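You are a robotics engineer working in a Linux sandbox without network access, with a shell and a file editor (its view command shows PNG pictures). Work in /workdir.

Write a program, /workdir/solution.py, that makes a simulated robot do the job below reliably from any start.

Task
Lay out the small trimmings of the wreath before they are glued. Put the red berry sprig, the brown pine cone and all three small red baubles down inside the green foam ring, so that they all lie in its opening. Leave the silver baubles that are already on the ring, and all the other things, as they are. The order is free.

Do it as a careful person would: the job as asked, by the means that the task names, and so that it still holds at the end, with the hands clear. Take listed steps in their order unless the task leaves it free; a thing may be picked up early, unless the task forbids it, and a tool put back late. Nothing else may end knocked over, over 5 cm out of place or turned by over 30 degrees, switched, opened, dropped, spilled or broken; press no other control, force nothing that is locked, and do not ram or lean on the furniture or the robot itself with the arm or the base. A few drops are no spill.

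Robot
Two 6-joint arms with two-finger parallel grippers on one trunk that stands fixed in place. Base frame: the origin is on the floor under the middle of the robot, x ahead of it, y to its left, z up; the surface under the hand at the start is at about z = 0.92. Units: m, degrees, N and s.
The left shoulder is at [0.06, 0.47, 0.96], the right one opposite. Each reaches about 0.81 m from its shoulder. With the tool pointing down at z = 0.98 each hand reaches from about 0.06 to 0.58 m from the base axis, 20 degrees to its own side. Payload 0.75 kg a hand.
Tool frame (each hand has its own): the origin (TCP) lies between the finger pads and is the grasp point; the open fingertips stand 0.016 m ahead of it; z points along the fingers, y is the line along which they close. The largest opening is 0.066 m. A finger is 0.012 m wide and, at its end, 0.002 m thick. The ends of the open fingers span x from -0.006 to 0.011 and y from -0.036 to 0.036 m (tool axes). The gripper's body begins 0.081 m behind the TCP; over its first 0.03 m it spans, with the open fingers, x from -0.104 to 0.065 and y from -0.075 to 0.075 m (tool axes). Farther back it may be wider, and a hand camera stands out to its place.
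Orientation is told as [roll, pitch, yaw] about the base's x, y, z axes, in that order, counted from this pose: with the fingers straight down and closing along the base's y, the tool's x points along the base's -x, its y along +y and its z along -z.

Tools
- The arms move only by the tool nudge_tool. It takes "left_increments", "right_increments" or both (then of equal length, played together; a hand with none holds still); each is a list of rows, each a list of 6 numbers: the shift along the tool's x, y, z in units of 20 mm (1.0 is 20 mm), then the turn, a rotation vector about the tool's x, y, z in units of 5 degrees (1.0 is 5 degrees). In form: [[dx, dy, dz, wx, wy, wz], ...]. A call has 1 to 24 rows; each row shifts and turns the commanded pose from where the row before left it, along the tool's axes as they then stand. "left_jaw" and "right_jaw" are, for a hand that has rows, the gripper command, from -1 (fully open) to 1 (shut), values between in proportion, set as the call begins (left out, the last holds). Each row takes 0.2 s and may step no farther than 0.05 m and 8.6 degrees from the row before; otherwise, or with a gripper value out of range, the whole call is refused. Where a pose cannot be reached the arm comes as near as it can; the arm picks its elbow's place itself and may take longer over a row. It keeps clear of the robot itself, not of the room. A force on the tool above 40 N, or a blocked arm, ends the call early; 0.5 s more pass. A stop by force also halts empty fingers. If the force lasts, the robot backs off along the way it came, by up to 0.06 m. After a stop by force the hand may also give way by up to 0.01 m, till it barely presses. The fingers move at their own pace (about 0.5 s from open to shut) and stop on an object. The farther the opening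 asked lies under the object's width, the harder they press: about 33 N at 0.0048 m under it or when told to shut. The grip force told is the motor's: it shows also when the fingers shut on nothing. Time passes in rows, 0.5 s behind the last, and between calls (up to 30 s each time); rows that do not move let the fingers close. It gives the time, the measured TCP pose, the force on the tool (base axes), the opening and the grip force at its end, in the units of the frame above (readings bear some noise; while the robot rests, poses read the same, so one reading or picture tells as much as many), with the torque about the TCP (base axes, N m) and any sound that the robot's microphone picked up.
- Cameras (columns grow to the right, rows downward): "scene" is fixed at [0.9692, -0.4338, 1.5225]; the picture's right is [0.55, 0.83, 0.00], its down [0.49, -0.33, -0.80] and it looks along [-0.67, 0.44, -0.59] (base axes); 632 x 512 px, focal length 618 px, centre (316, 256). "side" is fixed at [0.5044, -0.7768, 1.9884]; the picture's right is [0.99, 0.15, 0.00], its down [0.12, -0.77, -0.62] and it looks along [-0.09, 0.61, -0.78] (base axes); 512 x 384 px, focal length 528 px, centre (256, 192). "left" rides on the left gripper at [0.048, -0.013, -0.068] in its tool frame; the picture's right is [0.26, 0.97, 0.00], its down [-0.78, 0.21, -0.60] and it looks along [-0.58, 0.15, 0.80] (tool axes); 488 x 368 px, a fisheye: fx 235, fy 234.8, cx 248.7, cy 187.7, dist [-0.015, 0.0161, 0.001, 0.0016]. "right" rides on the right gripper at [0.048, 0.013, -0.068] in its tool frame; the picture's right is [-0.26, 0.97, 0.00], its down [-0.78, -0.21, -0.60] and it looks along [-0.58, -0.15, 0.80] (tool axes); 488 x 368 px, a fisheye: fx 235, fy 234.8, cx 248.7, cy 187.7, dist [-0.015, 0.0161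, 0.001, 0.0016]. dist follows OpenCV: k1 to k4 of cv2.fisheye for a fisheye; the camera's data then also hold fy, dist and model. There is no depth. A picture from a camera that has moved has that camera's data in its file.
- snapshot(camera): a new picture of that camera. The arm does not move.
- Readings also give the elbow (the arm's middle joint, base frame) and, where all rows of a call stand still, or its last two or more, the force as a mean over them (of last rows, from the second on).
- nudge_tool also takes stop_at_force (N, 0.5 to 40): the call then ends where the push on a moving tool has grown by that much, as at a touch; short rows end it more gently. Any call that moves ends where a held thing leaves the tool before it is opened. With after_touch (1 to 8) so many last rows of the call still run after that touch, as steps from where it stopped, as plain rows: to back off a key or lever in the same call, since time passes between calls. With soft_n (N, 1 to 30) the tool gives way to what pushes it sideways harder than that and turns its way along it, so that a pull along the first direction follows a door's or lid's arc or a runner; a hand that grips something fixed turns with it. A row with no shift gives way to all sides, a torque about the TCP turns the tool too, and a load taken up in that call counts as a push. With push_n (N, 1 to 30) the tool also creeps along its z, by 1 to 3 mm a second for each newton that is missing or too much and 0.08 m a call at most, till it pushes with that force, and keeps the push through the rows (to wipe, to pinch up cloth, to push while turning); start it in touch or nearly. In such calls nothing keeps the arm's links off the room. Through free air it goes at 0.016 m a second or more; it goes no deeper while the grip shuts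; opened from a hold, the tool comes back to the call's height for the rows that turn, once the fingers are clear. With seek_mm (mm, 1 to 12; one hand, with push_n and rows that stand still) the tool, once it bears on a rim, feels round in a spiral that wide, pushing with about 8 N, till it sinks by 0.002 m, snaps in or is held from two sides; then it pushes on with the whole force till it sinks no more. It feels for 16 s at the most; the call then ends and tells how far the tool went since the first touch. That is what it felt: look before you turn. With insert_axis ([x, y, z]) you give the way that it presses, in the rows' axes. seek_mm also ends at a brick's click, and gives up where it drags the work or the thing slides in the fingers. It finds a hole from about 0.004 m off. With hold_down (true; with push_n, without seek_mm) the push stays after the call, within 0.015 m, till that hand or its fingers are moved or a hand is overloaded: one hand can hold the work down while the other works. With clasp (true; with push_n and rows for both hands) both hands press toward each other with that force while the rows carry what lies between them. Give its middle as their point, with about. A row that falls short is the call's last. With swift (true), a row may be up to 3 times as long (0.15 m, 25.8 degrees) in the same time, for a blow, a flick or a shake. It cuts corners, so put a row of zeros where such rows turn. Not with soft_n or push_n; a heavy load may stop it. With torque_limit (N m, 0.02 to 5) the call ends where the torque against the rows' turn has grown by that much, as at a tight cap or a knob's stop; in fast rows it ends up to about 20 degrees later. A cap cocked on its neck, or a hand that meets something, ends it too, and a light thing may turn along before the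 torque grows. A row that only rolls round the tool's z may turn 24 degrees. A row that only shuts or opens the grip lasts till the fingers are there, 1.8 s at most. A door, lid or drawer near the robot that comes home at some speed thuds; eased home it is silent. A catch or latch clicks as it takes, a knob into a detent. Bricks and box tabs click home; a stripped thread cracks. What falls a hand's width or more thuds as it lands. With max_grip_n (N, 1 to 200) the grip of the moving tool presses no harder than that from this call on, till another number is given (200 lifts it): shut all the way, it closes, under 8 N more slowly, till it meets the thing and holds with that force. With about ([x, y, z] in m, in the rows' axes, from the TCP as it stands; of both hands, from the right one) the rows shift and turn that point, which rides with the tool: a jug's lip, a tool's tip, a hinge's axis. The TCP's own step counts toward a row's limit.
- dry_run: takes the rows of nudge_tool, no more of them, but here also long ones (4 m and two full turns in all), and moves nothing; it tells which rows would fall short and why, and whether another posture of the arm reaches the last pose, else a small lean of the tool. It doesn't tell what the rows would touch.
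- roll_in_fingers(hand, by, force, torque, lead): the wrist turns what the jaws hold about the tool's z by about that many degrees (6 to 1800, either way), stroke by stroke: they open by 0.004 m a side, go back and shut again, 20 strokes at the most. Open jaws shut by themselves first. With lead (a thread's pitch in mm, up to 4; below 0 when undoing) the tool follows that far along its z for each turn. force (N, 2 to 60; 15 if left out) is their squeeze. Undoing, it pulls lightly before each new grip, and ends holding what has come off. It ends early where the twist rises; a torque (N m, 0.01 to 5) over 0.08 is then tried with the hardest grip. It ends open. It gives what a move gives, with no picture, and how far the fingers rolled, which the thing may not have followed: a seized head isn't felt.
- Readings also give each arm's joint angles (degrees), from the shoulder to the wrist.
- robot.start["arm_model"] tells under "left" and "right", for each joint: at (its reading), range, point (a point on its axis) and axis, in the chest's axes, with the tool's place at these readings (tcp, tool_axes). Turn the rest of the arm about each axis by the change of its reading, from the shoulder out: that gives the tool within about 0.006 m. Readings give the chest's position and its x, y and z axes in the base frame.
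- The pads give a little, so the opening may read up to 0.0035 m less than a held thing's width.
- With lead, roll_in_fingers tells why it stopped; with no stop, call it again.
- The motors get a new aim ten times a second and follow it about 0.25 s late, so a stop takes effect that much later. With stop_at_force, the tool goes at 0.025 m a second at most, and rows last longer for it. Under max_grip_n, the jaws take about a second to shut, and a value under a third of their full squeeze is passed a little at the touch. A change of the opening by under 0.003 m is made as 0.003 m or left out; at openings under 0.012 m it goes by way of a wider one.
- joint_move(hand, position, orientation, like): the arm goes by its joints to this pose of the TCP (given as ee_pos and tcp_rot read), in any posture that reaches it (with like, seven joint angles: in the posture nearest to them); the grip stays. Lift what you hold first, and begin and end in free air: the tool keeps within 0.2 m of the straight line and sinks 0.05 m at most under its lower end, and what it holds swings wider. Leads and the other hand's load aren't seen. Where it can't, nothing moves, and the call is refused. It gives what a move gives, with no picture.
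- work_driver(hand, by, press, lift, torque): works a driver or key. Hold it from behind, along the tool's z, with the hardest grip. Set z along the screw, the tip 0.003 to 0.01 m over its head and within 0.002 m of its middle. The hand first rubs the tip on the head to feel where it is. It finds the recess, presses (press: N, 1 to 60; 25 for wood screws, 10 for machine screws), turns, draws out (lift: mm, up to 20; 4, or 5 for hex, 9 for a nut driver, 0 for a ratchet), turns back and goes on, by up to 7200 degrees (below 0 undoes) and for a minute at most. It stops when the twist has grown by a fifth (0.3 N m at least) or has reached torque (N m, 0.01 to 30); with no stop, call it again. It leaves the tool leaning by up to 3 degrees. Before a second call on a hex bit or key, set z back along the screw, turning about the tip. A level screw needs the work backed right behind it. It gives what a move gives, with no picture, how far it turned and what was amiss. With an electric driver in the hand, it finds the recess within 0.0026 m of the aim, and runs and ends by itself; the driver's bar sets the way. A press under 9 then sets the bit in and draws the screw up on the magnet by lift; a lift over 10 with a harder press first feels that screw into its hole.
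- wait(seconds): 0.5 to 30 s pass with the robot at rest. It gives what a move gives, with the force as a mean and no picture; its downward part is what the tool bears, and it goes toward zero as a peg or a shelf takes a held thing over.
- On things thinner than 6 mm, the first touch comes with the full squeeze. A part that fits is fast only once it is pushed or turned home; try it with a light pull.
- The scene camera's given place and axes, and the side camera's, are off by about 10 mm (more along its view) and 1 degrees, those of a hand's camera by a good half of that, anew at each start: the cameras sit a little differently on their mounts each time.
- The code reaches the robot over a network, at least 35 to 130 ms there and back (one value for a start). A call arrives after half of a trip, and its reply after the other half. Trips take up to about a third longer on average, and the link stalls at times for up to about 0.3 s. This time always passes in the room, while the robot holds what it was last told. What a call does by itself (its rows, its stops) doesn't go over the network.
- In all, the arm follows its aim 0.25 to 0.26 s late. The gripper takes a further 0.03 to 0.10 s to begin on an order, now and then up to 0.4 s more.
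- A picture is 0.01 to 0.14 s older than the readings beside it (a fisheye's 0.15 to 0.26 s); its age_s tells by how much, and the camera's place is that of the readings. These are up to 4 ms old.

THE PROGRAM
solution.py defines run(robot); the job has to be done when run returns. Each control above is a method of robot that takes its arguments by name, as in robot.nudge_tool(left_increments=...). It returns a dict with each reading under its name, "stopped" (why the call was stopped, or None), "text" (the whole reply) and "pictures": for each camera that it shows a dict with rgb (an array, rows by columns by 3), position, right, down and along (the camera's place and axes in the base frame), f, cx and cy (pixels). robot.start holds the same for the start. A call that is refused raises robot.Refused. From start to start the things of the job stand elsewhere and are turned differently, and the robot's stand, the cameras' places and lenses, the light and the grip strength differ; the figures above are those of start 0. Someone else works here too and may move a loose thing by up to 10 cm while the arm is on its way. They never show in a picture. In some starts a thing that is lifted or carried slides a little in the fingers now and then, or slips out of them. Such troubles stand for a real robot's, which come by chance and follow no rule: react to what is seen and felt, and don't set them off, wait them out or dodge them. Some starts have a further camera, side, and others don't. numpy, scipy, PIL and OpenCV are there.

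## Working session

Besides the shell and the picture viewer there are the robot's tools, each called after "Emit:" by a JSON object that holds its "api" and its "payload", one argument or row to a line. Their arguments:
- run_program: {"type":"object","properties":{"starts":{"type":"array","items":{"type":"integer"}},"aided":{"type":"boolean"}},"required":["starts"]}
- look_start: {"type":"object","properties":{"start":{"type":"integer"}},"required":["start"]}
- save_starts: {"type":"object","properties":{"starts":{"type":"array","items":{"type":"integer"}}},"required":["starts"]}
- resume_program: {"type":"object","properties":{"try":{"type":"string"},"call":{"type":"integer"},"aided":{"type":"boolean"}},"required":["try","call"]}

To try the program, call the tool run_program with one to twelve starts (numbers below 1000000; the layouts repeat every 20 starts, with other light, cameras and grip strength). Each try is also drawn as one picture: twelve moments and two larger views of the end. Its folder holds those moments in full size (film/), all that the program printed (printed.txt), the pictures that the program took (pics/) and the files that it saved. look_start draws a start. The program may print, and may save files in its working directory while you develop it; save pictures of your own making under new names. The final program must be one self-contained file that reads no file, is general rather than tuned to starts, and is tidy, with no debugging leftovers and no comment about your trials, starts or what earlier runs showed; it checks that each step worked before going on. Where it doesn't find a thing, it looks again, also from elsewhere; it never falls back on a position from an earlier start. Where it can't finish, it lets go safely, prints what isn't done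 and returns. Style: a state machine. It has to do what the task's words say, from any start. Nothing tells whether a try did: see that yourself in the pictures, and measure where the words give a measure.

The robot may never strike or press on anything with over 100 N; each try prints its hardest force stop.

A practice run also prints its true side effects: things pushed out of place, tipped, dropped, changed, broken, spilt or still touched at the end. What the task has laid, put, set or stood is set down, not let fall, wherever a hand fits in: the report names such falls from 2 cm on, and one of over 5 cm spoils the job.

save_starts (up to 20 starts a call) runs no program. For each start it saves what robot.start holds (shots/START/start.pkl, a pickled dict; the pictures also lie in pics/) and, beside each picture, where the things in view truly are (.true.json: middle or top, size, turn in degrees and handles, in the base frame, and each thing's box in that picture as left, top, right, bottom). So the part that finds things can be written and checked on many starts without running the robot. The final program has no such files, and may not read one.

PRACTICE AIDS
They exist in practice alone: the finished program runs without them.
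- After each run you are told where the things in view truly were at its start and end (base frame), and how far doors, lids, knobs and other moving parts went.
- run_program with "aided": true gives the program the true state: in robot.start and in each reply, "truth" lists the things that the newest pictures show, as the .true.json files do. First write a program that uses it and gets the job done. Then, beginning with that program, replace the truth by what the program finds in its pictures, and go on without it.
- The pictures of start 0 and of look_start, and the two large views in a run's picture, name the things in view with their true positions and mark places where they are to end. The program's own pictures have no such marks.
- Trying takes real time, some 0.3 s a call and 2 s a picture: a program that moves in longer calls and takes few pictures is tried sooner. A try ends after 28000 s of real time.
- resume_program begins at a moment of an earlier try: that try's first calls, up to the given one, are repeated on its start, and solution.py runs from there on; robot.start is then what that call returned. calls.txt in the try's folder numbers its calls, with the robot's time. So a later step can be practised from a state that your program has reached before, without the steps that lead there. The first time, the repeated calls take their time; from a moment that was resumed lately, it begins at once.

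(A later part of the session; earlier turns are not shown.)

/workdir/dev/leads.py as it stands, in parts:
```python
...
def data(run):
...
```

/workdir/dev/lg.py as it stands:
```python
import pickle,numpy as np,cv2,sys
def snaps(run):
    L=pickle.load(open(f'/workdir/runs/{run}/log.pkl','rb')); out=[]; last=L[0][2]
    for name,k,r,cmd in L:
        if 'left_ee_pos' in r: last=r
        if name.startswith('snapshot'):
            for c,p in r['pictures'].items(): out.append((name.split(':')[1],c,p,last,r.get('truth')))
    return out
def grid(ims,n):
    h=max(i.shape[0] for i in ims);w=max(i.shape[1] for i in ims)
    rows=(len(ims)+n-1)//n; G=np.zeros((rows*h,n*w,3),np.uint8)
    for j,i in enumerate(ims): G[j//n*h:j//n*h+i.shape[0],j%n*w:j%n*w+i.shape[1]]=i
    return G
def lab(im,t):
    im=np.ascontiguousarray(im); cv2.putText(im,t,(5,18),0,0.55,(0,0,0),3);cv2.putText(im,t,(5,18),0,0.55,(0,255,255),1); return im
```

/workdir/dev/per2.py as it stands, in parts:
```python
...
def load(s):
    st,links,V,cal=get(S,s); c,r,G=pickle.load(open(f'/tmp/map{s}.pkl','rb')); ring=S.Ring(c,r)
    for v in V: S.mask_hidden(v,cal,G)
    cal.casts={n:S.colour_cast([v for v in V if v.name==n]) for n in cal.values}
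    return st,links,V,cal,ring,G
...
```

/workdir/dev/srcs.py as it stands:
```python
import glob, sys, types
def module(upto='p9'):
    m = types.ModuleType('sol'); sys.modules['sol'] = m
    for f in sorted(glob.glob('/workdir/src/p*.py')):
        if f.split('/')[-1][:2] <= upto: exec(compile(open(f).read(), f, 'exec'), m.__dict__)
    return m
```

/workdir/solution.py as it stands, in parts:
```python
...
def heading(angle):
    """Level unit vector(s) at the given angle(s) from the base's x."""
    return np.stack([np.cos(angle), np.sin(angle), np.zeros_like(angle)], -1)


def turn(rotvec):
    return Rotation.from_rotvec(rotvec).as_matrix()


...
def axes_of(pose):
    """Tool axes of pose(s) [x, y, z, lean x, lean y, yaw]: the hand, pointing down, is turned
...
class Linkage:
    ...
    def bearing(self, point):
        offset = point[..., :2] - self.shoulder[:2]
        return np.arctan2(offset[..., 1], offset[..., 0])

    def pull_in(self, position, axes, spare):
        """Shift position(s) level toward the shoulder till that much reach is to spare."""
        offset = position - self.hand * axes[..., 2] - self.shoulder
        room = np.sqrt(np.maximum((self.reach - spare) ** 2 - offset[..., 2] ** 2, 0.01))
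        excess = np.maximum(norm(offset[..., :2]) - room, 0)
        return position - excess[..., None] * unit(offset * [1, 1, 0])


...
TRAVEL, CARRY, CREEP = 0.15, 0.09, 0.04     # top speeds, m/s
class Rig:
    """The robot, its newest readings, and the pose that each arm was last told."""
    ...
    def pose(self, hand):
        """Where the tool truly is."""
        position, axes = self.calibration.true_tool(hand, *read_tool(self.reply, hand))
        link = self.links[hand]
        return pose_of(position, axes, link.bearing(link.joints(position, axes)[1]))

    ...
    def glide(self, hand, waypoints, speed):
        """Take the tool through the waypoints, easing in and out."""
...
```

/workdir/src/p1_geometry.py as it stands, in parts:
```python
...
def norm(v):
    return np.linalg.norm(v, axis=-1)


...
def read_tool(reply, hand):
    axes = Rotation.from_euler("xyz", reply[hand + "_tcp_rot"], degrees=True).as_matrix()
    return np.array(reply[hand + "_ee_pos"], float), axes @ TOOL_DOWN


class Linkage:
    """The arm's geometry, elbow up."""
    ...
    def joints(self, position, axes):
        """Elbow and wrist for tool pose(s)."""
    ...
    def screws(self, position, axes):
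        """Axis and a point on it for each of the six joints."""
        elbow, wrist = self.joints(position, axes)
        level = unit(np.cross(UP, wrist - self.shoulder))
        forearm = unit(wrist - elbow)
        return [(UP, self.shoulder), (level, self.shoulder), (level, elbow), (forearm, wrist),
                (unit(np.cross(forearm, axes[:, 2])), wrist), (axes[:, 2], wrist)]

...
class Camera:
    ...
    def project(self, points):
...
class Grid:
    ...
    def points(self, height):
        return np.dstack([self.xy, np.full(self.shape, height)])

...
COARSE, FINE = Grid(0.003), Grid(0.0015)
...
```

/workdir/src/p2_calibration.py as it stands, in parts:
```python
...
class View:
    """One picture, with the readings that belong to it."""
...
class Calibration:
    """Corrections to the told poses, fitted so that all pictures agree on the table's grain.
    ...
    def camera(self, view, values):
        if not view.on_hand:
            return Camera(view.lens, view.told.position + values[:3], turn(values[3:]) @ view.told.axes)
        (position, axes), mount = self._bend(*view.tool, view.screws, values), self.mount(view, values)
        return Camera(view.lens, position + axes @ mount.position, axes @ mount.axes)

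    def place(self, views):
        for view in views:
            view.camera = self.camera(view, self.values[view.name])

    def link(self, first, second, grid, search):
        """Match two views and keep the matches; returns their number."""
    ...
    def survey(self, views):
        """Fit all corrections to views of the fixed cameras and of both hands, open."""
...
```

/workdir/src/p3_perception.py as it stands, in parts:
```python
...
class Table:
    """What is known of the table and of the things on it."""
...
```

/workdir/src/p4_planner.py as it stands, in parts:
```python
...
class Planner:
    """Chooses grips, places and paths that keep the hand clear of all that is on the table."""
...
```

```bash
cd /workdir; grep -vE "^      try" runs/009_start5/debug.txt | cut -c1-190; 
```

```text
0 SURVEY
    [('r', 0.469, -0.201, 0), ('r', 0.321, -0.062, 0), ('r', 0.381, 0.372, 0), ('p', 0.351, -0.194, -46), ('b', 0.398, 0.435, 180)] [0.447 0.154] 6
48 CHOOSE
    left red bauble [ 0.321 -0.062] -> [0.45 0.24] grip [26.  0.] cost 0.12
48 APPROACH
      seen [-1.6 -0.4] 0
      seen [1.5 0.1] 0
94 GRASP
      shut   err   0.9  -0.4  -0.7 lag   1   1  -1 lead  0.1 F  6 z   4 w 33.7 11N 
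105 CARRY
      path z [ 68. 112. 112. 101.  80.  77.  65.  65.  41.]
      lift   err  -0.2   1.2  -3.1 lag   1  -1   0 lead -0.3 F 30 z  -9 w 33.7 11N 
      carry  err  -0.0  -1.3   3.5 lag  -1   2  11 lead  1.8 F 19 z   1 w 33.7 11N 
117 SET_DOWN
      above  err   0.1   1.0   3.2 lag  -0   1   0 lead  0.3 F  9 z   4 w 33.7 11N 
122 RELEASE
      open   err   0.9  -0.9  -0.0 lag  -1   2  -5 lead -0.2 F  5 z   5 w 47.7 0N 
      placed True [ 1. -2.] 0 5
133 CHOOSE
    right red bauble [ 0.469 -0.201] -> [ 0.276 -0.09 ] grip [ 11. 180.] cost 0.02
133 APPROACH
      seen [0.5 0.8] 0
      seen [ 0.  -0.7] 0
150 GRASP
      shut   err  -1.7  -0.9   1.1 lag   0   0  17 lead  2.2 F  5 z  -1 w 33.3 11N 
160 CARRY
      path z [40. 40. 40. 40. 42. 53. 53. 53. 42.]
      lift   err   0.0   0.5  -3.9 lag   0  -0  20 lead  2.0 F  8 z  -8 w 33.3 11N 
      carry  err   2.5  -1.7   1.1 lag  -3   1  13 lead  1.9 F 18 z   2 w 33.3 11N 
168 SET_DOWN
      above  err  -1.2  -0.4  -1.4 lag  -2   1  13 lead  1.7 F 20 z   4 w 33.3 11N 
173 RELEASE
      open   err   0.1  -0.3  -3.4 lag  -0   1   2 lead  0.2 F  6 z   5 w 47.3 0N 
      placed True [ 1. -0.] 0 5
182 CHOOSE
    left red bauble [ 0.277 -0.09 ] -> [0.534 0.156] grip [19.  0.] cost 0.06
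182 APPROACH
      seen [1.1 0.7] 0
      seen [ 0.2 -0.5] 0
201 GRASP
      shut   err   1.0   0.0  -3.3 lag  -1  -0  -1 lead  0.3 F 25 z   0 w 33.3 12N 
212 CARRY
      path z [ 47.  83. 118. 136. 137. 113.  83.  53.  41.]
      lift   err  -0.0   0.2  -4.5 lag  -1  -1  -0 lead  0.1 F 30 z  -7 w 33.3 11N 
   STOP 223.0 stopped in row 12 (left hand): the held thing left the tool; the commanded pose is now the measured one
223 TAKE_BACK
      hitch  err -47.9 -45.4  65.9 lag   0   0   0 lead  0.0 F 14 z   6 w 0.0 14N stopped in row 12 (left hand): the held thing left the tool; the commanded pose is now the measured one
223 RECOVER
230 SURVEY
    [('r', 0.381, 0.371, 0), ('r', 0.451, 0.238, 0), ('r', 0.426, 0.071, 0), ('p', 0.351, -0.194, -48), ('b', 0.398, 0.435, -180)] [0.448 0.155] 6
278 CHOOSE
    right pine cone [ 0.351 -0.194] -> [ 0.294 -0.072] grip [ 19. 180.] cost 0.14
278 APPROACH
      seen [ 0.1 -0. ] -1
      seen [-0.3  0.6] -2
312 GRASP
      shut   err   1.3  -1.4  -1.8 lag  -1   3   1 lead -0.1 F  4 z   4 w 37.6 11N 
323 CARRY
      path z [52. 45. 40. 40. 40. 41. 41. 41. 41.]
      lift   err  -0.4  -0.5   0.7 lag  -1   2  15 lead  2.0 F  8 z  -8 w 37.6 11N 
      carry  err  -0.1  -2.8  -5.7 lag  -0   4   4 lead -0.2 F 21 z  -4 w 37.6 11N 
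329 SET_DOWN
      above  err  -0.4  -0.6   0.3 lag   0   5   4 lead -0.2 F 21 z  -4 w 37.6 10N 
336 RELEASE
      open   err   0.2  -1.0  -0.4 lag   1   3   1 lead -0.0 F  5 z   5 w 51.7 0N 
      placed True [-12.  -7.] 25 5
345 CHOOSE
    left pine cone [ 0.282 -0.079] -> [0.51  0.108] grip [19.  0.] cost 0.05
345 APPROACH
      seen [-0.4  0.2] 4
      seen [ 2.4 -1.4] 13
363 GRASP
      shut   err   1.0   0.6  -2.7 lag   1  -0   9 lead  0.7 F  3 z   0 w 33.1 11N 
379 CARRY
      path z [ 40.  40.  60.  88. 101.  89.  77.  65.  41.]
      lift   err   1.4   0.2   0.4 lag  -0  -1   1 lead -0.5 F 24 z  -7 w 33.1 11N 
      carry  err  -1.2   0.4   3.3 lag   1   1  15 lead  1.3 F 23 z   2 w 33.1 11N 
389 SET_DOWN
      above  err   0.3   0.2   8.7 lag   1   0  -4 lead -0.1 F 12 z   7 w 33.1 11N 
396 RELEASE
      open   err  -0.8  -0.8   0.3 lag  -1   1  -9 lead -0.6 F  5 z   3 w 47.2 0N 
      placed True [35.  2.] -42 5
406 CHOOSE
    left red bauble [0.381 0.371] -> [0.378 0.216] grip [0. 0.] cost 0.02
406 APPROACH
      seen [ 0.3 -0.3] 0
      seen [ 0.5 -0. ] 0
416 GRASP
      shut   err   0.2  -0.9  -2.4 lag  -2   2  -5 lead -0.6 F  6 z   6 w 31.9 11N 
427 CARRY
      path z [40. 44. 57. 64. 65. 65. 65. 53. 41.]
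      lift   err  -3.4   1.5   3.2 lag   0   1   7 lead  0.9 F  9 z  -9 w 31.9 11N 
      carry  err  -1.5   1.9   3.9 lag   2  -2  -4 lead -1.0 F 16 z  -4 w 31.9 11N 
433 SET_DOWN
      above  err   2.1  -1.3   4.2 lag  -0  -0  -8 lead -1.2 F  6 z   6 w 31.9 11N 
439 RELEASE
      open   err   0.4  -0.4  -0.8 lag  -1   0  -8 lead -0.9 F  1 z   1 w 45.9 0N 
      placed True [-1.  2.] 0 5
448 CHOOSE
    left berry sprig [0.398 0.435] -> [0.438 0.168] grip [ 11. 180.] cost 0.04
448 APPROACH
      seen [-0.1  1. ] -1
      seen [-0.  -0.2] 1
458 GRASP
      shut   err  -0.0  -0.4  -2.1 lag  -1   1  -4 lead -0.8 F  4 z   4 w 25.4 11N 
470 CARRY
      path z [40. 40. 64. 64. 65. 77. 77. 77. 53.]
      lift   err  -2.1   0.7   4.2 lag   0   1   8 lead  1.1 F  9 z  -9 w 25.4 11N 
      carry  err   1.4   1.0   5.4 lag  -1  -1  -7 lead -0.5 F 22 z  -7 w 24.8 11N 
480 SET_DOWN
      above  err  -0.1  -2.3   5.8 lag  -1   1 -10 lead -0.2 F  6 z   6 w 24.8 11N 
487 RELEASE
      open   err  -0.4  -0.1  -2.5 lag  -0   4  -7 lead -0.4 F  7 z   3 w 38.5 0N 
      placed True [ 2. -0.] 0 5
497 CHOOSE
497 SURVEY
    [('r', 0.451, 0.238, 0), ('r', 0.377, 0.218, 0), ('r', 0.426, 0.072, 0), ('p', 0.539, 0.114, 73), ('b', 0.439, 0.168, 175)] [0.448 0.155] 6
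544 CHOOSE
```

```bash
cd /workdir && grep -vE "^      try" runs/009_start7/debug.txt | cut -c1-190; 
```

```text
0 SURVEY
    [('r', 0.643, -0.226, 0), ('r', 0.402, 0.258, 0), ('r', 0.371, -0.163, 0), ('p', 0.465, -0.176, -36), ('b', 0.442, 0.319, 89)] [0.498 0.056] 6
50 CHOOSE
    right red bauble [ 0.371 -0.163] -> [ 0.312 -0.09 ] grip [11. 15.] cost 0.03
50 APPROACH
      seen [1.5 0.9] 0
      seen [-1. -1.] 0
87 GRASP
      shut   err   0.4  -0.8  -2.0 lag  -1  -1  -5 lead -0.5 F  5 z   5 w 32.8 10N 
98 CARRY
      path z [40. 40. 40. 40. 40. 41. 41. 41. 41.]
      lift   err  -1.4  -2.6   0.6 lag   0   1  13 lead  1.5 F  9 z  -9 w 32.8 9N 
      carry  err  -0.3  -2.0   2.6 lag   1   3  -3 lead -0.6 F 18 z  -4 w 32.8 10N 
103 SET_DOWN
      above  err   1.1   4.1   5.0 lag  -1  -1  -8 lead -0.7 F  9 z   8 w 32.8 10N 
109 RELEASE
      open   err   0.2  -0.0  -1.7 lag  -1  -1  -6 lead -0.6 F  7 z   6 w 46.4 0N 
      placed True [ 1. -2.] 0 5
118 CHOOSE
    right pine cone [ 0.457 -0.175] -> [0.582 0.024] grip [44.  0.] cost 0.84
118 APPROACH
      seen [11.6 -4.2] -18
      seen [1.4 0.2] -25
132 CHOOSE
132 SURVEY
    [('r', 0.643, -0.225, 0), ('r', 0.402, 0.259, 0), ('r', 0.314, -0.091, 0), ('p', 0.465, -0.177, -35), ('b', 0.442, 0.319, 89)] [0.498 0.056] 7
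182 CHOOSE
    right red bauble [ 0.643 -0.225] -> [0.294 0.126] grip [ 32. -15.] cost 0.31
182 APPROACH
      seen [-0.4  0.2] 0
      seen [0.8 0.3] 0
214 GRASP
      shut   err   1.2   2.0   0.4 lag   1   0  -0 lead -0.1 F 13 z   1 w 33.5 10N 
225 CARRY
      path z [40. 64. 64. 52. 52. 77. 77. 41. 41.]
      lift   err  -0.8  -0.3  -6.0 lag  -0  -0  29 lead  2.5 F 10 z -10 w 33.5 10N 
      carry  err   1.6  -1.1   1.2 lag  -2   2  -1 lead -0.3 F 38 z  -8 w 33.5 11N 
240 SET_DOWN
      above  err   0.4   1.7   2.4 lag  -2  -0   4 lead  1.1 F  6 z   2 w 33.5 10N 
250 RELEASE
      open   err   0.6  -0.9   1.8 lag   0   1  20 lead  1.7 F 10 z  -3 w 47.6 0N 
      placed False [0. 0.] 0 4
260 SURVEY
    [('r', 0.402, 0.258, 0), ('r', 0.313, -0.091, 0), ('r', 0.807, 0.137, 0), ('p', 0.465, -0.177, -35), ('b', 0.442, 0.319, 89)] [0.498 0.056] 7
309 CHOOSE
    left red bauble [ 0.313 -0.091] -> [0.498 0.12 ] grip [26.  0.] cost 0.07
309 APPROACH
      seen [0.3 0.3] 0
      seen [-0.5  0.2] 0
347 GRASP
      shut   err   0.7  -0.7   0.8 lag   1  -2  -3 lead -0.4 F 27 z  -0 w 32.8 10N 
358 CARRY
      path z [40. 52. 64. 64. 64. 65. 53. 41. 41.]
      lift   err   0.4  -0.1  -4.6 lag   1  -1   2 lead -0.4 F 27 z  -8 w 32.8 9N 
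      carry  err  -3.0   1.7   1.0 lag   3  -1  -3 lead -0.9 F 21 z  -5 w 32.8 10N 
368 SET_DOWN
      above  err   2.6  -0.0   2.9 lag   1  -1  -6 lead -0.6 F  4 z   3 w 32.8 10N 
375 RELEASE
      open   err  -2.0  -0.4  -1.4 lag   1   1  -7 lead -0.7 F  2 z   1 w 46.8 0N 
      placed True [-3.  1.] 0 4
384 CHOOSE
384 SURVEY
    [('r', 0.496, 0.122, 0), ('r', 0.402, 0.258, 0), ('r', 0.81, 0.142, 0), ('p', 0.466, -0.176, -35), ('b', 0.442, 0.319, 89)] [0.498 0.056] 7
432 CHOOSE
    left berry sprig [0.442 0.319] -> [0.426 0.096] grip [ 11. 180.] cost 0.08
432 APPROACH
      seen [-0.7 -0.8] 1
      seen [ 0.1 -0.4] -1
470 GRASP
      shut   err  -1.1  -1.1  -1.8 lag   0   0  -5 lead -0.7 F  6 z   0 w 25.4 10N 
481 CARRY
      path z [53. 64. 76. 76. 65. 65. 65. 78. 89.]
      lift   err  -2.6   0.7   3.7 lag   1  -0  10 lead  1.2 F 10 z -10 w 25.4 10N 
      carry  err  -0.2   2.0   2.1 lag   1  -2  -3 lead -0.8 F 30 z -10 w 25.4 10N 
488 SET_DOWN
      above  err   1.4  -1.1   2.3 lag  -1  -1   1 lead  0.4 F 17 z   6 w 25.4 10N 
496 RELEASE
      open   err  -0.3  -0.3  -1.3 lag   0   1  -6 lead -0.4 F  4 z   2 w 39.4 0N 
      placed True [1. 2.] 1 5
509 CHOOSE
    right pine cone [ 0.466 -0.176] -> [0.582 0.024] grip [44.  0.] cost 0.88
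509 APPROACH
      seen [ 3.5 -3. ] -9
      seen [ 2.6 -5. ] -12
529 GRASP
      shut   err   0.4   0.6  -1.8 lag  -2   1  -5 lead -0.1 F  6 z   5 w 39.8 10N 
539 CARRY
      path z [40. 52. 64. 64. 64. 65. 65. 65. 65.]
      lift   err  -2.7  -1.3  -5.2 lag  -1   1  18 lead  1.9 F  8 z  -8 w 39.8 10N 
      carry  err   2.1  -1.7  -1.2 lag  -2   2  -1 lead  0.7 F  9 z   5 w 39.8 10N 
546 SET_DOWN
      above  err  -0.0   0.9  -9.6 lag  -2   1  -1 lead  0.7 F  9 z   1 w 39.8 10N 
554 RELEASE
      open   err   0.5  -0.1   0.1 lag  -0  -0  19 lead  2.5 F 12 z  -1 w 53.8 0N 
   STOP 561.5 stopped in row 3 (right hand): the force on the tool passed its limit at 40 N (the readings are from after the stop); the commanded pose is now the measured one
      placed True [13. 10.] 33 5
562 CHOOSE
    left red bauble [0.401 0.257] -> [0.498 0.06 ] grip [ 19. -15.] cost 0.41
562 APPROACH
   STOP 564.0 stopped in row 4 (right hand): the force on the tool passed its limit at 40 N (the readings are from after the stop); the commanded pose is now the measured one
      seen [0.3 0.9] 0
      seen [-0.3 -0.6] 0
578 GRASP
      shut   err  -0.4  -1.1  -2.2 lag  -2  -2  -4 lead -0.4 F  9 z   7 w 33.1 10N 
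589 CARRY
      path z [76. 65. 64. 64. 64. 65. 65. 65. 43.]
      lift   err  -2.8   1.5   3.3 lag  -1  -2  10 lead  1.3 F  7 z  -6 w 33.1 10N 
      carry  err   2.6   4.2   9.5 lag  -2  -4 -11 lead -0.9 F 32 z  -4 w 33.1 10N 
597 SET_DOWN
      above  err   4.6   0.9  10.3 lag  -7  -5 -15 lead -0.5 F 20 z  15 w 33.1 10N 
604 TAKE_BACK
      hitch  err   4.6   1.5  25.6 lag -18  -9 -48 lead -3.7 F 30 z  27 w 33.1 10N 
604 CARRY
      path z [40. 38. 45. 42. 39. 35. 33. 42. 49.]
      lift   err -15.4  -4.5 -40.8 lag  -2  -3  -4 lead -0.7 F 21 z  -1 w 33.1 10N 
      carry  err   1.2   0.9   6.3 lag  -3  -0   8 lead  1.3 F 19 z   3 w 33.1 10N 
611 SET_DOWN
      above  err  -1.2   1.8   5.3 lag  -2  -2  -7 lead -0.7 F  8 z   7 w 33.1 10N 
617 RELEASE
      open   err   0.1  -1.0   0.5 lag  -2  -2  -7 lead -0.7 F  3 z  -1 w 47.2 0N 
624 SURVEY
    [('r', 0.496, 0.122, 0), ('r', 0.403, 0.256, 0), ('r', 0.809, 0.139, 0), ('p', 0.594, 0.031, 50), ('b', 0.427, 0.098, 61)] [0.498 0.056] 7
684 CHOOSE
    left red bauble [0.403 0.256] -> [0.498 0.048] grip [ 26. -15.] cost 0.33
684 APPROACH
      seen [-0.5 -0.6] 0
      seen [-0.1  0. ] 0
720 GRASP
      shut   err  -0.3  -1.0  -2.8 lag  -1  -2  -4 lead -0.7 F  5 z   1 w 33.1 10N 
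733 CARRY
      path z [64. 64. 64. 64. 64. 65. 65. 53. 42.]
      lift   err  -3.6   0.9   2.8 lag   1  -2  12 lead  1.2 F  9 z  -9 w 33.1 10N 
      carry  err  -0.1   4.5  -0.4 lag   0  -5  -1 lead -0.7 F 22 z  -4 w 33.1 10N 
740 SET_DOWN
      above  err   0.9  -0.1   1.4 lag  -1  -5  -2 lead -0.6 F 10 z   1 w 33.1 10N 
745 RELEASE
      open   err  -0.5  -0.6   0.5 lag  -1  -3  -5 lead -0.9 F  3 z   3 w 47.2 0N 
      placed True [ 1. -1.] 0 5
755 CHOOSE
755 SURVEY
    [('r', 0.495, 0.122, 0), ('r', 0.499, 0.045, 0), ('r', 0.81, 0.143, 0), ('p', 0.592, 0.03, 66), ('b', 0.427, 0.098, 61)] [0.498 0.056] 7
803 CHOOSE
803 SURVEY
    [('r', 0.495, 0.122, 0), ('r', 0.5, 0.046, 0), ('p', 0.595, 0.031, 46), ('b', 0.428, 0.098, 60)] [0.498 0.056] 6
866 CHOOSE
866 SURVEY
    [('r', 0.495, 0.122, 0), ('r', 0.5, 0.046, 0), ('r', 0.809, 0.141, 0), ('p', 0.593, 0.03, 58), ('b', 0.428, 0.097, 60)] [0.498 0.056] 7
929 CHOOSE
929 SURVEY
    [('r', 0.496, 0.122, 0), ('r', 0.499, 0.046, 0), ('r', 0.812, 0.144, 0), ('p', 0.593, 0.029, 56), ('b', 0.427, 0.098, 61)] [0.498 0.056] 7
993 CHOOSE
993 SURVEY
    [('r', 0.495, 0.122, 0), ('r', 0.5, 0.046, 0), ('r', 0.807, 0.135, 0), ('p', 0.594, 0.031, 51), ('b', 0.427, 0.098, 61)] [0.498 0.056] 6
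1058 CHOOSE
1058 SURVEY
    [('r', 0.495, 0.122, 0), ('r', 0.5, 0.045, 0), ('r', 0.81, 0.141, 0), ('p', 0.592, 0.029, 70), ('b', 0.427, 0.098, 61)] [0.497 0.056] 6
1124 CHOOSE
1124 SURVEY
```

```bash
cd /workdir/dev && cat > retable.py <<'E'
import pickle,sys,numpy as np,cv2
from srcs import module
S=module('p4')
def surveys(run):
    L=pickle.load(open(f'/workdir/runs/{run}/log.pkl','rb')); st=L[0][2]; last=st
    links={h:S.Linkage(st,h) for h in S.HANDS}; out=[]; V=[]; other=[]
    for name,k,r,cmd in L[1:]:
        if 'left_ee_pos' in r: last=r
        if name.startswith('snapshot'):
            c=k['camera']; v=S.View(c,r['pictures'][c],last,links); v.time=last['time_s']; v.truth=r.get('truth'); v.tag=name.split(':')[1]
            if name.endswith('SURVEY'):
                V.append(v)
                if sum(x.on_hand for x in V)==8: out.append(V); V=[]
            else: other.append(v)
    cal=S.Calibration(links,list(dict.fromkeys(v.name for v in out[0])))
    try: cal.values=pickle.load(open(f'/tmp/cal_{run}.pkl','rb'))
    except Exception: cal.survey(out[0]); pickle.dump(cal.values,open(f'/tmp/cal_{run}.pkl','wb'))
    for V in out: cal.place(V)
    cal.place(other)
    return links,cal,out,other
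def ortho(v):
    u,w=np.moveaxis(v.camera.project(S.FINE.points(S.TABLE_Z)).astype(np.float32),-1,0)
    return cv2.remap(v.rgb,u,w,cv2.INTER_LINEAR).astype(np.uint8)
if __name__=='__main__':
    links,cal,SV,other=surveys(sys.argv[1]); ims=[]
    for i in map(int,sys.argv[2:]):
        t=S.Table(SV[i],cal); P=S.Planner(links,t); im=ortho(SV[i][0])
        cv2.drawContours(im,cv2.findContours(t.top,0,1)[0],-1,(0,255,255),1)
        for c in P.relay_cells: cv2.circle(im,tuple(int(x) for x in((c-S.FINE.LOW)/S.FINE.step)[::-1]),2,(0,0,255),-1)
        ims.append(im[:400,100:800])
    cv2.imwrite('a.png',np.vstack(ims)[...,::-1])
E
python3 retable.py 009_start7 0 1; python3 - <<'E'
from lg import *
S=snaps('009_start7')
ims=[lab(s[2]['rgb'].copy(),'%s %s %.0f'%(s[0],s[1],s[3]['time_s'])) for s in S if 255<s[3]['time_s']<262 or 555<s[3]['time_s']<630 and s[1]=='scene']
cv2.imwrite('b.png',grid(ims,2)[...,::-1])
E
python3 joints.py 009_start7 553 580
```

```text
554 SET_DOWNr n 3 dq [ 0.  -1.3  2. ] last [ 0.  -1.   1.5] e [-2.6  2.3 -1.6] el-23 dz-19 Fr39 z3 
559 RELEASE r n 7 dq [  6.    3.6 -10. ] last [ 1.4  0.4 -1.8] e [-2.7  0.8 -0.5] el-21 dz-28 Fr28 z1 
562 RELEASE r n10 dq [ 26.7 -19.7 -17.3] last [ 2.2 -0.5 -2.8] e [-28.4  21.   16. ] el-21 dz-124 Fr-8 z1 STOP
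564 APPROACHr n15 dq [ 49.4 -53.4 -15.6] last [ 1.8 -1.3 -1.7] e [-48.3  53.3  14.3] el-21 dz-77 Fr-29 z-6 STOP
569 APPROACHl n18 dq [ 21.3 -38.8  12.4] last [ 0.8 -1.3  0.3] e [-0.8  0.9 -0.4] el-81 dz1 Fr-12 z-7 
573 APPROACHl n18 dq [-25.8  18.    2.2] last [-1.   0.9 -0.2] e [ 0.6 -0.6  0.1] el-64 dz1 Fr-19 z-8 
578 APPROACHl n12 dq [  1.1 -11.6  11.8] last [-0.2 -0.8  0.8] e [-0.6  0.1 -0.1] el-75 dz-3 Fr11 z3 
```

View /workdir/dev/a.png

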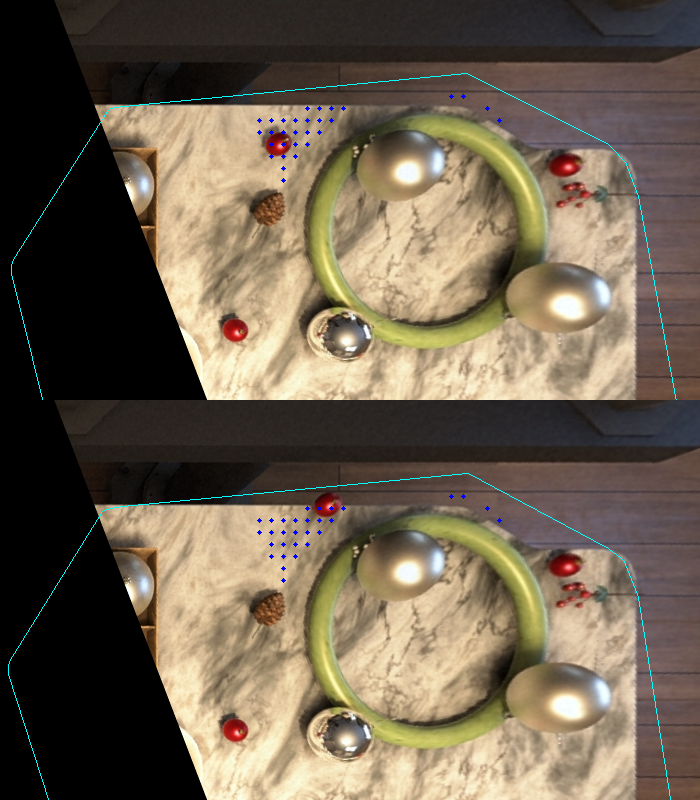

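View /workdir/dev/b.png

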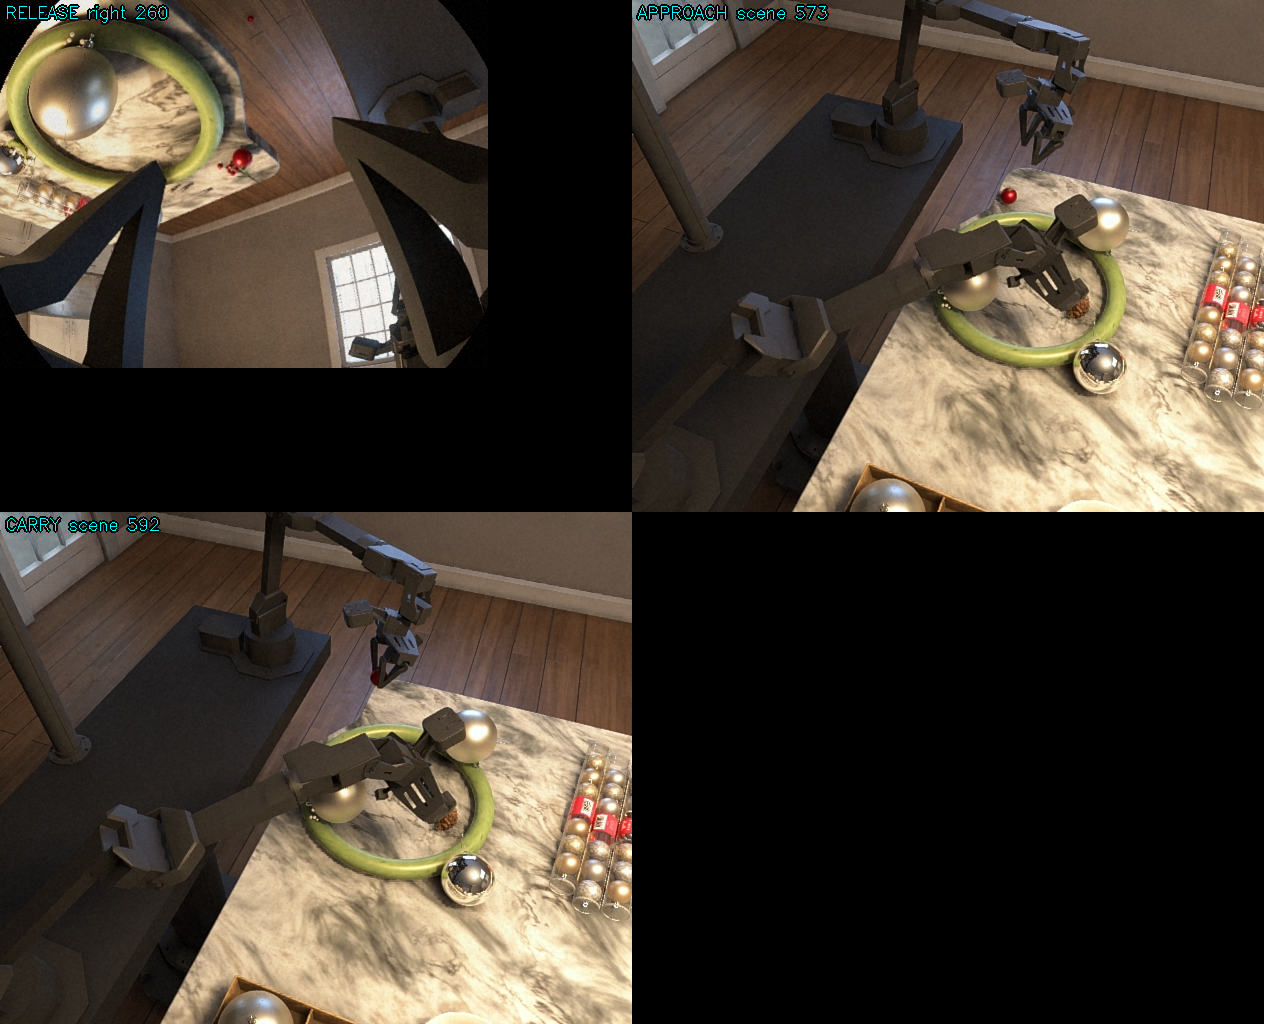

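```bash
cd /workdir/dev && cat > fmodel.py <<'E'
import pickle,sys,numpy as np
from leads import *
rows=[]
for run in sys.argv[1:]:
    L=pickle.load(open(f'/workdir/runs/{run}/log.pkl','rb')); st=L[0][2]; links={h:S.Linkage(st,h) for h in S.HANDS}
    for tag,h,dq,lead,rad,mv,r in data(run):
        p,R=S.read_tool(r,h); link=links[h]
        J=np.array([np.r_[np.cross(ax,p-pt),ax] for ax,pt in link.screws(p,R)]).T
        W=np.r_[r[h+'_ft_force'],r[h+'_ft_torque']]; e,w=link.joints(p,R)
        rows.append((run,h,tag,link.reach-S.norm(w-link.shoulder),lead,J.T@W,W,J))
pickle.dump(rows,open('/tmp/frows.pkl','wb'))
for run in sys.argv[1:]:
  for h in S.HANDS:
    s=run[4:]+' '+h[0]+' '
    for lo,hi in((0,.013),(.013,.02),(.02,.03),(.03,.045),(.045,.07),(.07,.1),(.1,.3)):
        v=[S.norm(r[6][:3]) for r in rows if r[0]==run and r[1]==h and lo<r[3]<=hi]
        s+=' %3.0f(%2d)'%(max(v,default=0),len(v))
    T=np.array([r[5] for r in rows if r[0]==run and r[1]==h and r[3]>.04])
    print(s,'| tau sh',np.percentile(T[:,1],[2,98]).round(1),'el',np.percentile(T[:,2],[2,98]).round(1))
E
python3 fmodel.py 007_start3 009_start0 009_start5 009_start7 009_start8 009_start12 009_start13; python3 - <<'E'
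import pickle,numpy as np
rows=pickle.load(open('/tmp/frows.pkl','rb'))
for r in rows:
    if np.linalg.norm(r[6][:3])>33: print(r[0][4:],r[1][0],r[2],'spare %.0f'%(r[3]*1000),'lead',r[4][1:5].round(1),'tau',r[5][1:5].round(1),'F %.0f'%np.linalg.norm(r[6][:3]), 'sv %.3f'%np.linalg.svd(r[7])[1][-1])
E
```

```text
start3 l   32( 6)   0( 0)  33( 6)  28( 9)  25(13)  25( 7)  19(38) | tau sh [-3.2  3.3] el [-5.9  5.5]
start3 r   32(10)  36( 4)  35( 3)  33(12)  24( 4)  22(15)  20(26) | tau sh [-3.2  3.2] el [-5.5  5.6]
start0 l   34( 3)  16( 2)  36( 2)  30(19)  27( 9)  19( 1)  19(22) | tau sh [-2.9  3.7] el [-6.7  5.9]
start0 r   38(22)  29( 4)   0( 0)  31(16)  27( 7)  22( 1)  19(26) | tau sh [-2.5  3.7] el [-6.5  5.7]
start5 l   33( 7)  30( 1)  30( 8)  29(35)  22( 8)  20( 3)  19(47) | tau sh [-2.9  3.3] el [-5.3  5.4]
start5 r   30( 1)   0( 0)  30( 3)  28(19)  26(12)  20( 6)  18(12) | tau sh [-2.4  3.1] el [-5.9  5. ]
start7 l    0( 0)   0( 0)  32( 8)  30(41)  28(28)  23(21)  20(51) | tau sh [-3.2  3.4] el [-6.5  6. ]
start7 r   39(13)  38( 2)  38( 6)  30(41)  28(24)  25( 9)  20(34) | tau sh [-3.   3.7] el [-6.8  7.1]
start8 l   32( 3)  31( 2)  36( 2)  32(13)  25( 5)  21( 3)  14(22) | tau sh [-3.2  3.4] el [-6.5  4.8]
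start8 r   34( 8)  34( 6)  33( 7)  29(11)  22( 6)  22( 8)  18(21) | tau sh [-2.7  3.4] el [-4.9  5. ]
start12 l   18( 5)  36( 7)  33( 4)  28( 9)  29(13)  25( 6)  13(14) | tau sh [-3.2  3.8] el [-6.5  6. ]
start12 r   31(20)  36( 4)  35( 4)  30( 9)  26(10)   0( 0)  16(31) | tau sh [-2.6  3.9] el [-5.9  5.2]
start13 l   35( 2)   0( 0)  37(11)  28(17)  24(12)  22( 6)  20(47) | tau sh [-3.4  3.4] el [-5.5  5.8]
start13 r   31( 4)  36( 4)  30( 3)  31(15)  27( 9)  21( 8)  22(32) | tau sh [-2.7  3.6] el [-6.4  5.8]
start3 r SET_DOWN spare 26 lead [-1.9 -0.1 -0.1 -0.2] tau [-2.1 -7.2 -0.3 -6.4] F 35 sv 0.070
start3 r SET_DOWN spare 19 lead [-1.4 -0.   0.2  0.2] tau [-2.6 -7.1 -0.2 -6.5] F 35 sv 0.059
start3 l SET_DOWN spare 25 lead [-3.   2.8 -0.4 -1.7] tau [-2.6 -7.3 -0.1 -6.3] F 33 sv 0.069
start3 r SET_DOWN spare 16 lead [-3.   1.6 -0.3 -0.8] tau [-2.4 -7.   0.1 -6.7] F 36 sv 0.055
start3 r SET_DOWN spare 24 lead [-2.3  0.4 -0.5 -0.2] tau [-2.5 -7.3 -0.  -6.4] F 34 sv 0.067
start0 l SET_DOWN spare 26 lead [-2.7  2.  -0.1 -1.4] tau [-2.7 -7.8 -0.  -6.8] F 36 sv 0.070
start0 l RELEASE spare 11 lead [-1.   2.6  0.2 -1.7] tau [3.9 7.1 0.1 6.5] F 34 sv 0.045
start0 r SET_DOWN spare 13 lead [-2.7  1.5 -0.  -0.8] tau [-2.1 -6.7 -0.  -6.7] F 38 sv 0.049
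start0 r SET_DOWN spare 13 lead [-3.3  2.3  0.  -1.3] tau [-2.  -6.4 -0.2 -6.6] F 35 sv 0.049
start7 r APPROACH spare 11 lead [-0.1  0.3 -0.7 -0.2] tau [ 1.3  4.3 -0.4  5.2] F 34 sv 0.044
start7 r CARRY spare 13 lead [ 0.3 -0.3  0.4 -0.1] tau [4.1 7.7 0.  7.1] F 38 sv 0.050
start7 r SET_DOWN spare 24 lead [-2.  -0.2  0.1  0.2] tau [-2.2 -7.4 -0.2 -6.8] F 38 sv 0.067
start7 r APPROACH spare 10 lead [-0.4  0.8 -0.6 -0.4] tau [ 1.1  4.2 -0.2  5.4] F 34 sv 0.042
start7 r SET_DOWN spare 11 lead [-2.8  1.9  0.2 -1.3] tau [-2.4 -6.2 -0.  -5.6] F 38 sv 0.046
start7 r SET_DOWN spare 12 lead [-2.6  2.3  0.1 -1.6] tau [-2.7 -6.6 -0.1 -5.7] F 39 sv 0.049
start7 r RELEASE spare 9 lead [-2.6  2.1  0.  -1.4] tau [-2.4 -5.6 -0.1 -5.3] F 34 sv 0.042
start8 l SET_DOWN spare 24 lead [-3.   0.5 -0.7 -0.5] tau [-1.8 -7.1  0.  -6.6] F 36 sv 0.067
start8 r SET_DOWN spare 18 lead [-2.8  1.4  0.2 -1.1] tau [-2.5 -6.8 -0.  -6.3] F 34 sv 0.059
start8 r SET_DOWN spare 26 lead [-2.6  1.4 -0.5 -1.1] tau [-1.7 -6.6 -0.1 -5.9] F 33 sv 0.070
start8 r SET_DOWN spare 19 lead [-2.5  1.   0.  -0.6] tau [-1.8 -6.5 -0.2 -6.1] F 34 sv 0.060
start8 r SET_DOWN spare 18 lead [-2.7  1.6  0.2 -0.9] tau [-2.2 -6.6 -0.3 -6.3] F 34 sv 0.059
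start8 r RELEASE spare 7 lead [-3.2  2.6 -0.2 -1.2] tau [-2.3 -5.9  0.1 -6.4] F 34 sv 0.038
start12 l RELEASE spare 17 lead [ 1.1 -1.7  0.3  0.9] tau [ 4.   7.6 -0.1  6.5] F 35 sv 0.056
start12 r SET_DOWN spare 14 lead [-3.   1.7 -0.1 -1.1] tau [-2.1 -6.4 -0.2 -6.7] F 36 sv 0.052
start12 r SET_DOWN spare 22 lead [-2.9  1.4 -0.5 -0.8] tau [-1.8 -6.6  0.1 -6.3] F 35 sv 0.065
start12 l APPROACH spare 15 lead [ 0.3 -0.7  0.7  0.2] tau [3.  6.1 0.2 4.8] F 36 sv 0.053
start13 l CARRY spare 8 lead [ 0.2 -0.2 -0.4 -0. ] tau [4.  6.8 0.3 6.7] F 35 sv 0.038
start13 l CARRY spare 22 lead [-2.1  0.3  0.  -0.3] tau [-2.7 -7.7  0.1 -7. ] F 37 sv 0.065
start13 r SET_DOWN spare 17 lead [-2.2  1.4 -0.1 -0.8] tau [-3.7 -7.5  0.1 -6.5] F 36 sv 0.057
start13 r APPROACH spare 14 lead [ 0.1  0.5 -0.6 -0.4] tau [4.1 7.2 0.3 6. ] F 33 sv 0.052
start13 l CARRY spare 11 lead [ 0.3 -0.6 -0.1  0.3] tau [4.5 7.4 0.  6.4] F 34 sv 0.047
```

```bash
cd /workdir && grep -nE " 5(5[0-9]|6[0-5])\." runs/009_start7/calls.txt | cut -c1-200 | head -12; head -3 runs/009_start7/calls.txt | cut -c1-200; cd dev; python3 - <<'E'
import pickle
L=pickle.load(open('/workdir/runs/009_start7/log.pkl','rb'))
for i,(n,k,r,_) in enumerate(L):
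    if r.get('stopped'): print(i,r['text'][:900],'\n')
E
```

```text
211:211 551.3 s nudge_tool
212:212 552.8 s nudge_tool
213:213 554.4 s nudge_tool
214:214 556.2 s nudge_tool
215:215 558.6 s nudge_tool
216:216 560.4 s nudge_tool
217:217 561.5 s nudge_tool
218:218 561.5 s snapshot
219:219 564.0 s nudge_tool
1 3.6 s nudge_tool
2 7.4 s nudge_tool
3 7.5 s snapshot
217 time_s: 561.5
left_ee_pos: [0.21, 0.4068, 1.1749]
left_tcp_rot: [-1.1, -2.3, -1.5]
left_ft_force: [1.3, -0.1, 1.8]
left_ft_torque: [0.05, 0.24, 0.01]
left_grip_width: 0.0659
left_finger_force: 0.1
left_joint angles: [22.6, -33.4, 0.0, 97.5, 0.2, 113.5, 21.1]
left_elbow: [-0.0469, 0.514, 1.2432]
right_ee_pos: [0.5717, 0.0061, 1.0271]
right_tcp_rot: [7.3, -44.5, 37.9]
right_ft_force: [-6.6, -5.2, 1.1]
right_ft_torque: [-0.18, 0.35, 0.06]
right_grip_width: 0.0659
right_finger_force: 0.0
right_joint angles: [41.6, 48.2, 0.0, 31.7, 5.8, 55.5, -0.7]
right_elbow: [0.257, -0.2951, 1.116]
right joints allow a turn about the tool's z of: [170.0, -170.0]
chest position: [0.0002, 0.0, 0.96]
chest axes: [[1.0, 0.0, 0.0], [0.0, 1.0, 0.0], [0.0, 0.0, 1.0]]
stops so far: 1, the hardest at 40 N
stopped in row 3 (right hand): the force on the tool passed its limit at 40 N (the readings are from after the  

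219 time_s: 564.0
left_ee_pos: [0.21, 0.4068, 1.1749]
left_tcp_rot: [-1.1, -2.3, -1.5]
left_ft_force: [0.2, -0.9, 2.5]
left_ft_torque: [0.09, 0.24, 0.05]
left_grip_width: 0.0659
left_finger_force: 0.1
left_joint angles: [22.6, -33.4, 0.0, 97.5, 0.2, 113.5, 21.1]
left_elbow: [-0.0469, 0.514, 1.2432]
right_ee_pos: [0.5679, 0.0031, 1.0368]
right_tcp_rot: [7.4, -44.2, 38.0]
right_ft_force: [-20.6, -19.8, -6.3]
right_ft_torque: [-0.14, 0.2, 0.0]
right_grip_width: 0.0659
right_finger_force: 0.0
right_joint angles: [41.6, 47.0, 0.0, 32.0, 5.9, 56.7, -0.7]
right_elbow: [0.255, -0.2979, 1.121]
right joints allow a turn about the tool's z of: [170.0, -170.0]
chest position: [0.0002, 0.0, 0.96]
chest axes: [[1.0, 0.0, 0.0], [0.0, 1.0, 0.0], [0.0, 0.0, 1.0]]
stops so far: 2, the hardest at 40 N
stopped in row 4 (right hand): the force on the tool passed its limit at 40 N (the readings are from after the 
```

```bash
cd /workdir && cat > dev/probe_stretch.py <<'E'

def run(robot):
    import pickle, types
    L = pickle.load(open('/workdir/runs/009_start7/log.pkl', 'rb'))
    now = robot.start; robot.start = L[0][2]
    rig = Rig(robot); hand = 'right'; link = rig.links[hand]
    p, R = rig.commands[hand]
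    for n, k, r, _ in L[1:217]:
        for row in (k or {}).get('right_increments', []):
            p = p + R @ np.array(row[:3]) * .02; R = R @ turn(np.radians(np.array(row[3:]) * 5))
    rig.commands[hand] = (p, R); rig.reply = now
    def spare(): return 1000 * (link.reach - norm(link.joints(*read_tool(rig.reply, hand))[1] - link.shoulder))
    def at(pose, s): return np.r_[link.pull_in(pose[:3] + .05 * heading(link.bearing(pose)), axes_of(pose), s), pose[3:]]
    def rep(what, ok): print(what, ok, 'spare %.0f z %.3f F %.0f' % (spare(), rig.pose(hand)[2], norm(np.array(rig.reply[hand + '_ft_force']))), (rig.reply['stopped'] or '')[:18])
    P = rig.pose(hand); P[2] = 1.07
    rep('start', True)
    def fold():
        a = rig.pose(hand); pos, axes = a[:3], axes_of(a)
        elbow, wrist = link.joints(pos, axes); axis = link.screws(pos, axes)[1][0]
        up = lambda s, e: np.r_[link.shoulder + turn(-s * axis) @ (elbow - link.shoulder + turn(e * axis) @ (wrist - elbow)) + pos - wrist, a[3:]]
        ok = rig.glide(hand, [up(s, 0) for s in np.linspace(0, .2, 5)[1:]], CARRY); rep('  arc', ok)
        ok = rig.glide(hand, [up(.2 - .03 * s, .3 * s) for s in np.linspace(0, 1, 5)[1:]], CARRY); rep('  flex', ok)
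    for speed in (0.04, 0.01):
        rep('in %g' % speed, rig.glide(hand, at(P, .04), speed))
    if spare() < 30: fold()
    for s in (.025, .018, .012, .008):
        for speed in (.15, .03):
            rig.glide(hand, at(P, .05), .03)
            rep('out to %g at %g' % (s, speed), rig.glide(hand, at(P, s), speed))
            ok = rig.glide(hand, at(P, .05), speed); rep('in', ok)
            if not ok:
                if speed > .1: fold()
                else:
                    g = at(P, .05); r = rig.reply
                    rig.reply = robot.joint_move(hand=hand, position=g[:3].tolist(), orientation=r[hand + '_tcp_rot'], like=r[hand + '_joint angles'])
                    rep('  joint_move', not rig.reply['stopped']); print((rig.pose(hand) - g).round(3)); rig.commands[hand] = (g[:3], axes_of(g))
E
cat src/p[1-6]_*.py dev/probe_stretch.py dev/logtail.py > solution.py && python3 -c "import solution"
```

```text
(no output)
```

Emit:
{"api": "resume_program", "payload": {
  "try": "009_start7",
  "call": 216
}}

```text
start 7: the program ran to its end; ended at 621 s after 30 calls; force stops 4, the hardest at 40 N; side effects: tube red ball on the floor; picture: runs/010_start7/film.png
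truly, at the start (base frame, m): berry pick middle [0.441, 0.326, 0.932], turned 90.0 degrees; foam wreath ring middle [0.497, 0.058, 0.936], turned 90.0 degrees; wired pine cone middle [0.476, -0.18, 0.942], turned -37.0 degrees; small matt bauble middle [0.37, -0.16, 0.941], turned 90.0 degrees; small matt bauble middle [0.4, 0.26, 0.941], turned 90.0 degrees; small matt bauble middle [0.643, -0.222, 0.941], turned -40.0 degrees; large matt bauble middle [0.408, -0.021, 0.982], turned -6.0 degrees; large matt bauble middle [0.596, 0.177, 0.995], turned 51.0 degrees; large matt bauble middle [0.441, -0.401, 0.978], turned 90.0 degrees; hot glue stick middle [0.592, 0.282, 0.923], turned -85.0 degrees; hot glue stick middle [0.579, 0.324, 0.923], turned -92.0 degrees; hot glue stick middle [0.616, 0.268, 0.923], turned -84.0 degrees; hooked medium shiny bauble middle [0.644, -0.066, 0.958], turned -168.0 degrees; medium matt bauble middle [0.55, -0.402, 0.97], turned 74.0 degrees
truly, at the end (base frame, m): berry pick middle [0.43, 0.104, 0.932], turned 62.0 degrees; foam wreath ring middle [0.497, 0.058, 0.936], turned 90.0 degrees; wired pine cone middle [0.588, 0.024, 0.942], turned -111.0 degrees; small matt bauble middle [0.495, 0.123, 0.941], turned 151.0 degrees; small matt bauble middle [0.4, 0.26, 0.941], turned 90.0 degrees; small matt bauble middle [0.372, 0.427, 0.015], turned -74.0 degrees; large matt bauble middle [0.408, -0.021, 0.982], turned -6.0 degrees; hooked medium shiny bauble middle [0.644, -0.066, 0.958], turned -168.0 degrees; large matt bauble middle [0.596, 0.177, 0.995], turned 51.0 degrees; small matt bauble middle [0.794, 0.013, 0.937], turned 177.0 degrees; small glitter bauble middle [0.799, 0.052, 0.937], turned 163.0 degrees;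 small glitter bauble middle [0.828, -0.028, 0.937], turned 176.0 degrees; small matt bauble middle [0.805, 0.09, 0.937], turned -173.0 degrees; small matt bauble middle [0.833, 0.014, 0.937], turned 168.0 degrees; hot glue stick middle [0.616, 0.268, 0.923], turned -84.0 degrees; bauble tube middle [0.81, 0.133, 0.939], turned 54.0 degrees
start True spare 9 z 1.021 F 34 
in 0.04 False spare 11 z 1.021 F 33 stopped in row 3 (
in 0.01 False spare 11 z 1.022 F 13 stopped in row 6 (
  arc True spare 11 z 1.133 F 8 
  flex True spare 36 z 1.036 F 10 
out to 0.025 at 0.15 True spare 26 z 1.076 F 29 
in True spare 48 z 1.084 F 32 
out to 0.025 at 0.03 True spare 27 z 1.065 F 32 
in True spare 49 z 1.081 F 31 
out to 0.018 at 0.15 True spare 18 z 1.070 F 35 
in True spare 49 z 1.081 F 30 
out to 0.018 at 0.03 True spare 19 z 1.069 F 35 
in True spare 48 z 1.087 F 31 
out to 0.012 at 0.15 True spare 12 z 1.068 F 36 
in True spare 49 z 1.084 F 32 
out to 0.012 at 0.03 True spare 13 z 1.068 F 36 
in False spare 14 z 1.075 F 35 stopped in row 4 (
  joint_move True spare 50 z 1.039 F 24 
[ 0.004  0.003 -0.031 -0.035 -0.034 -0.001]
out to 0.008 at 0.15 True spare 9 z 1.059 F 37 
in True spare 48 z 1.067 F 31 
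out to 0.008 at 0.03 True spare 10 z 1.055 F 27 
in False spare 12 z 1.053 F 37 stopped in row 4 (
  joint_move True spare 44 z 1.038 F 31 
[ 0.004  0.002 -0.032 -0.057 -0.059 -0.007]
```

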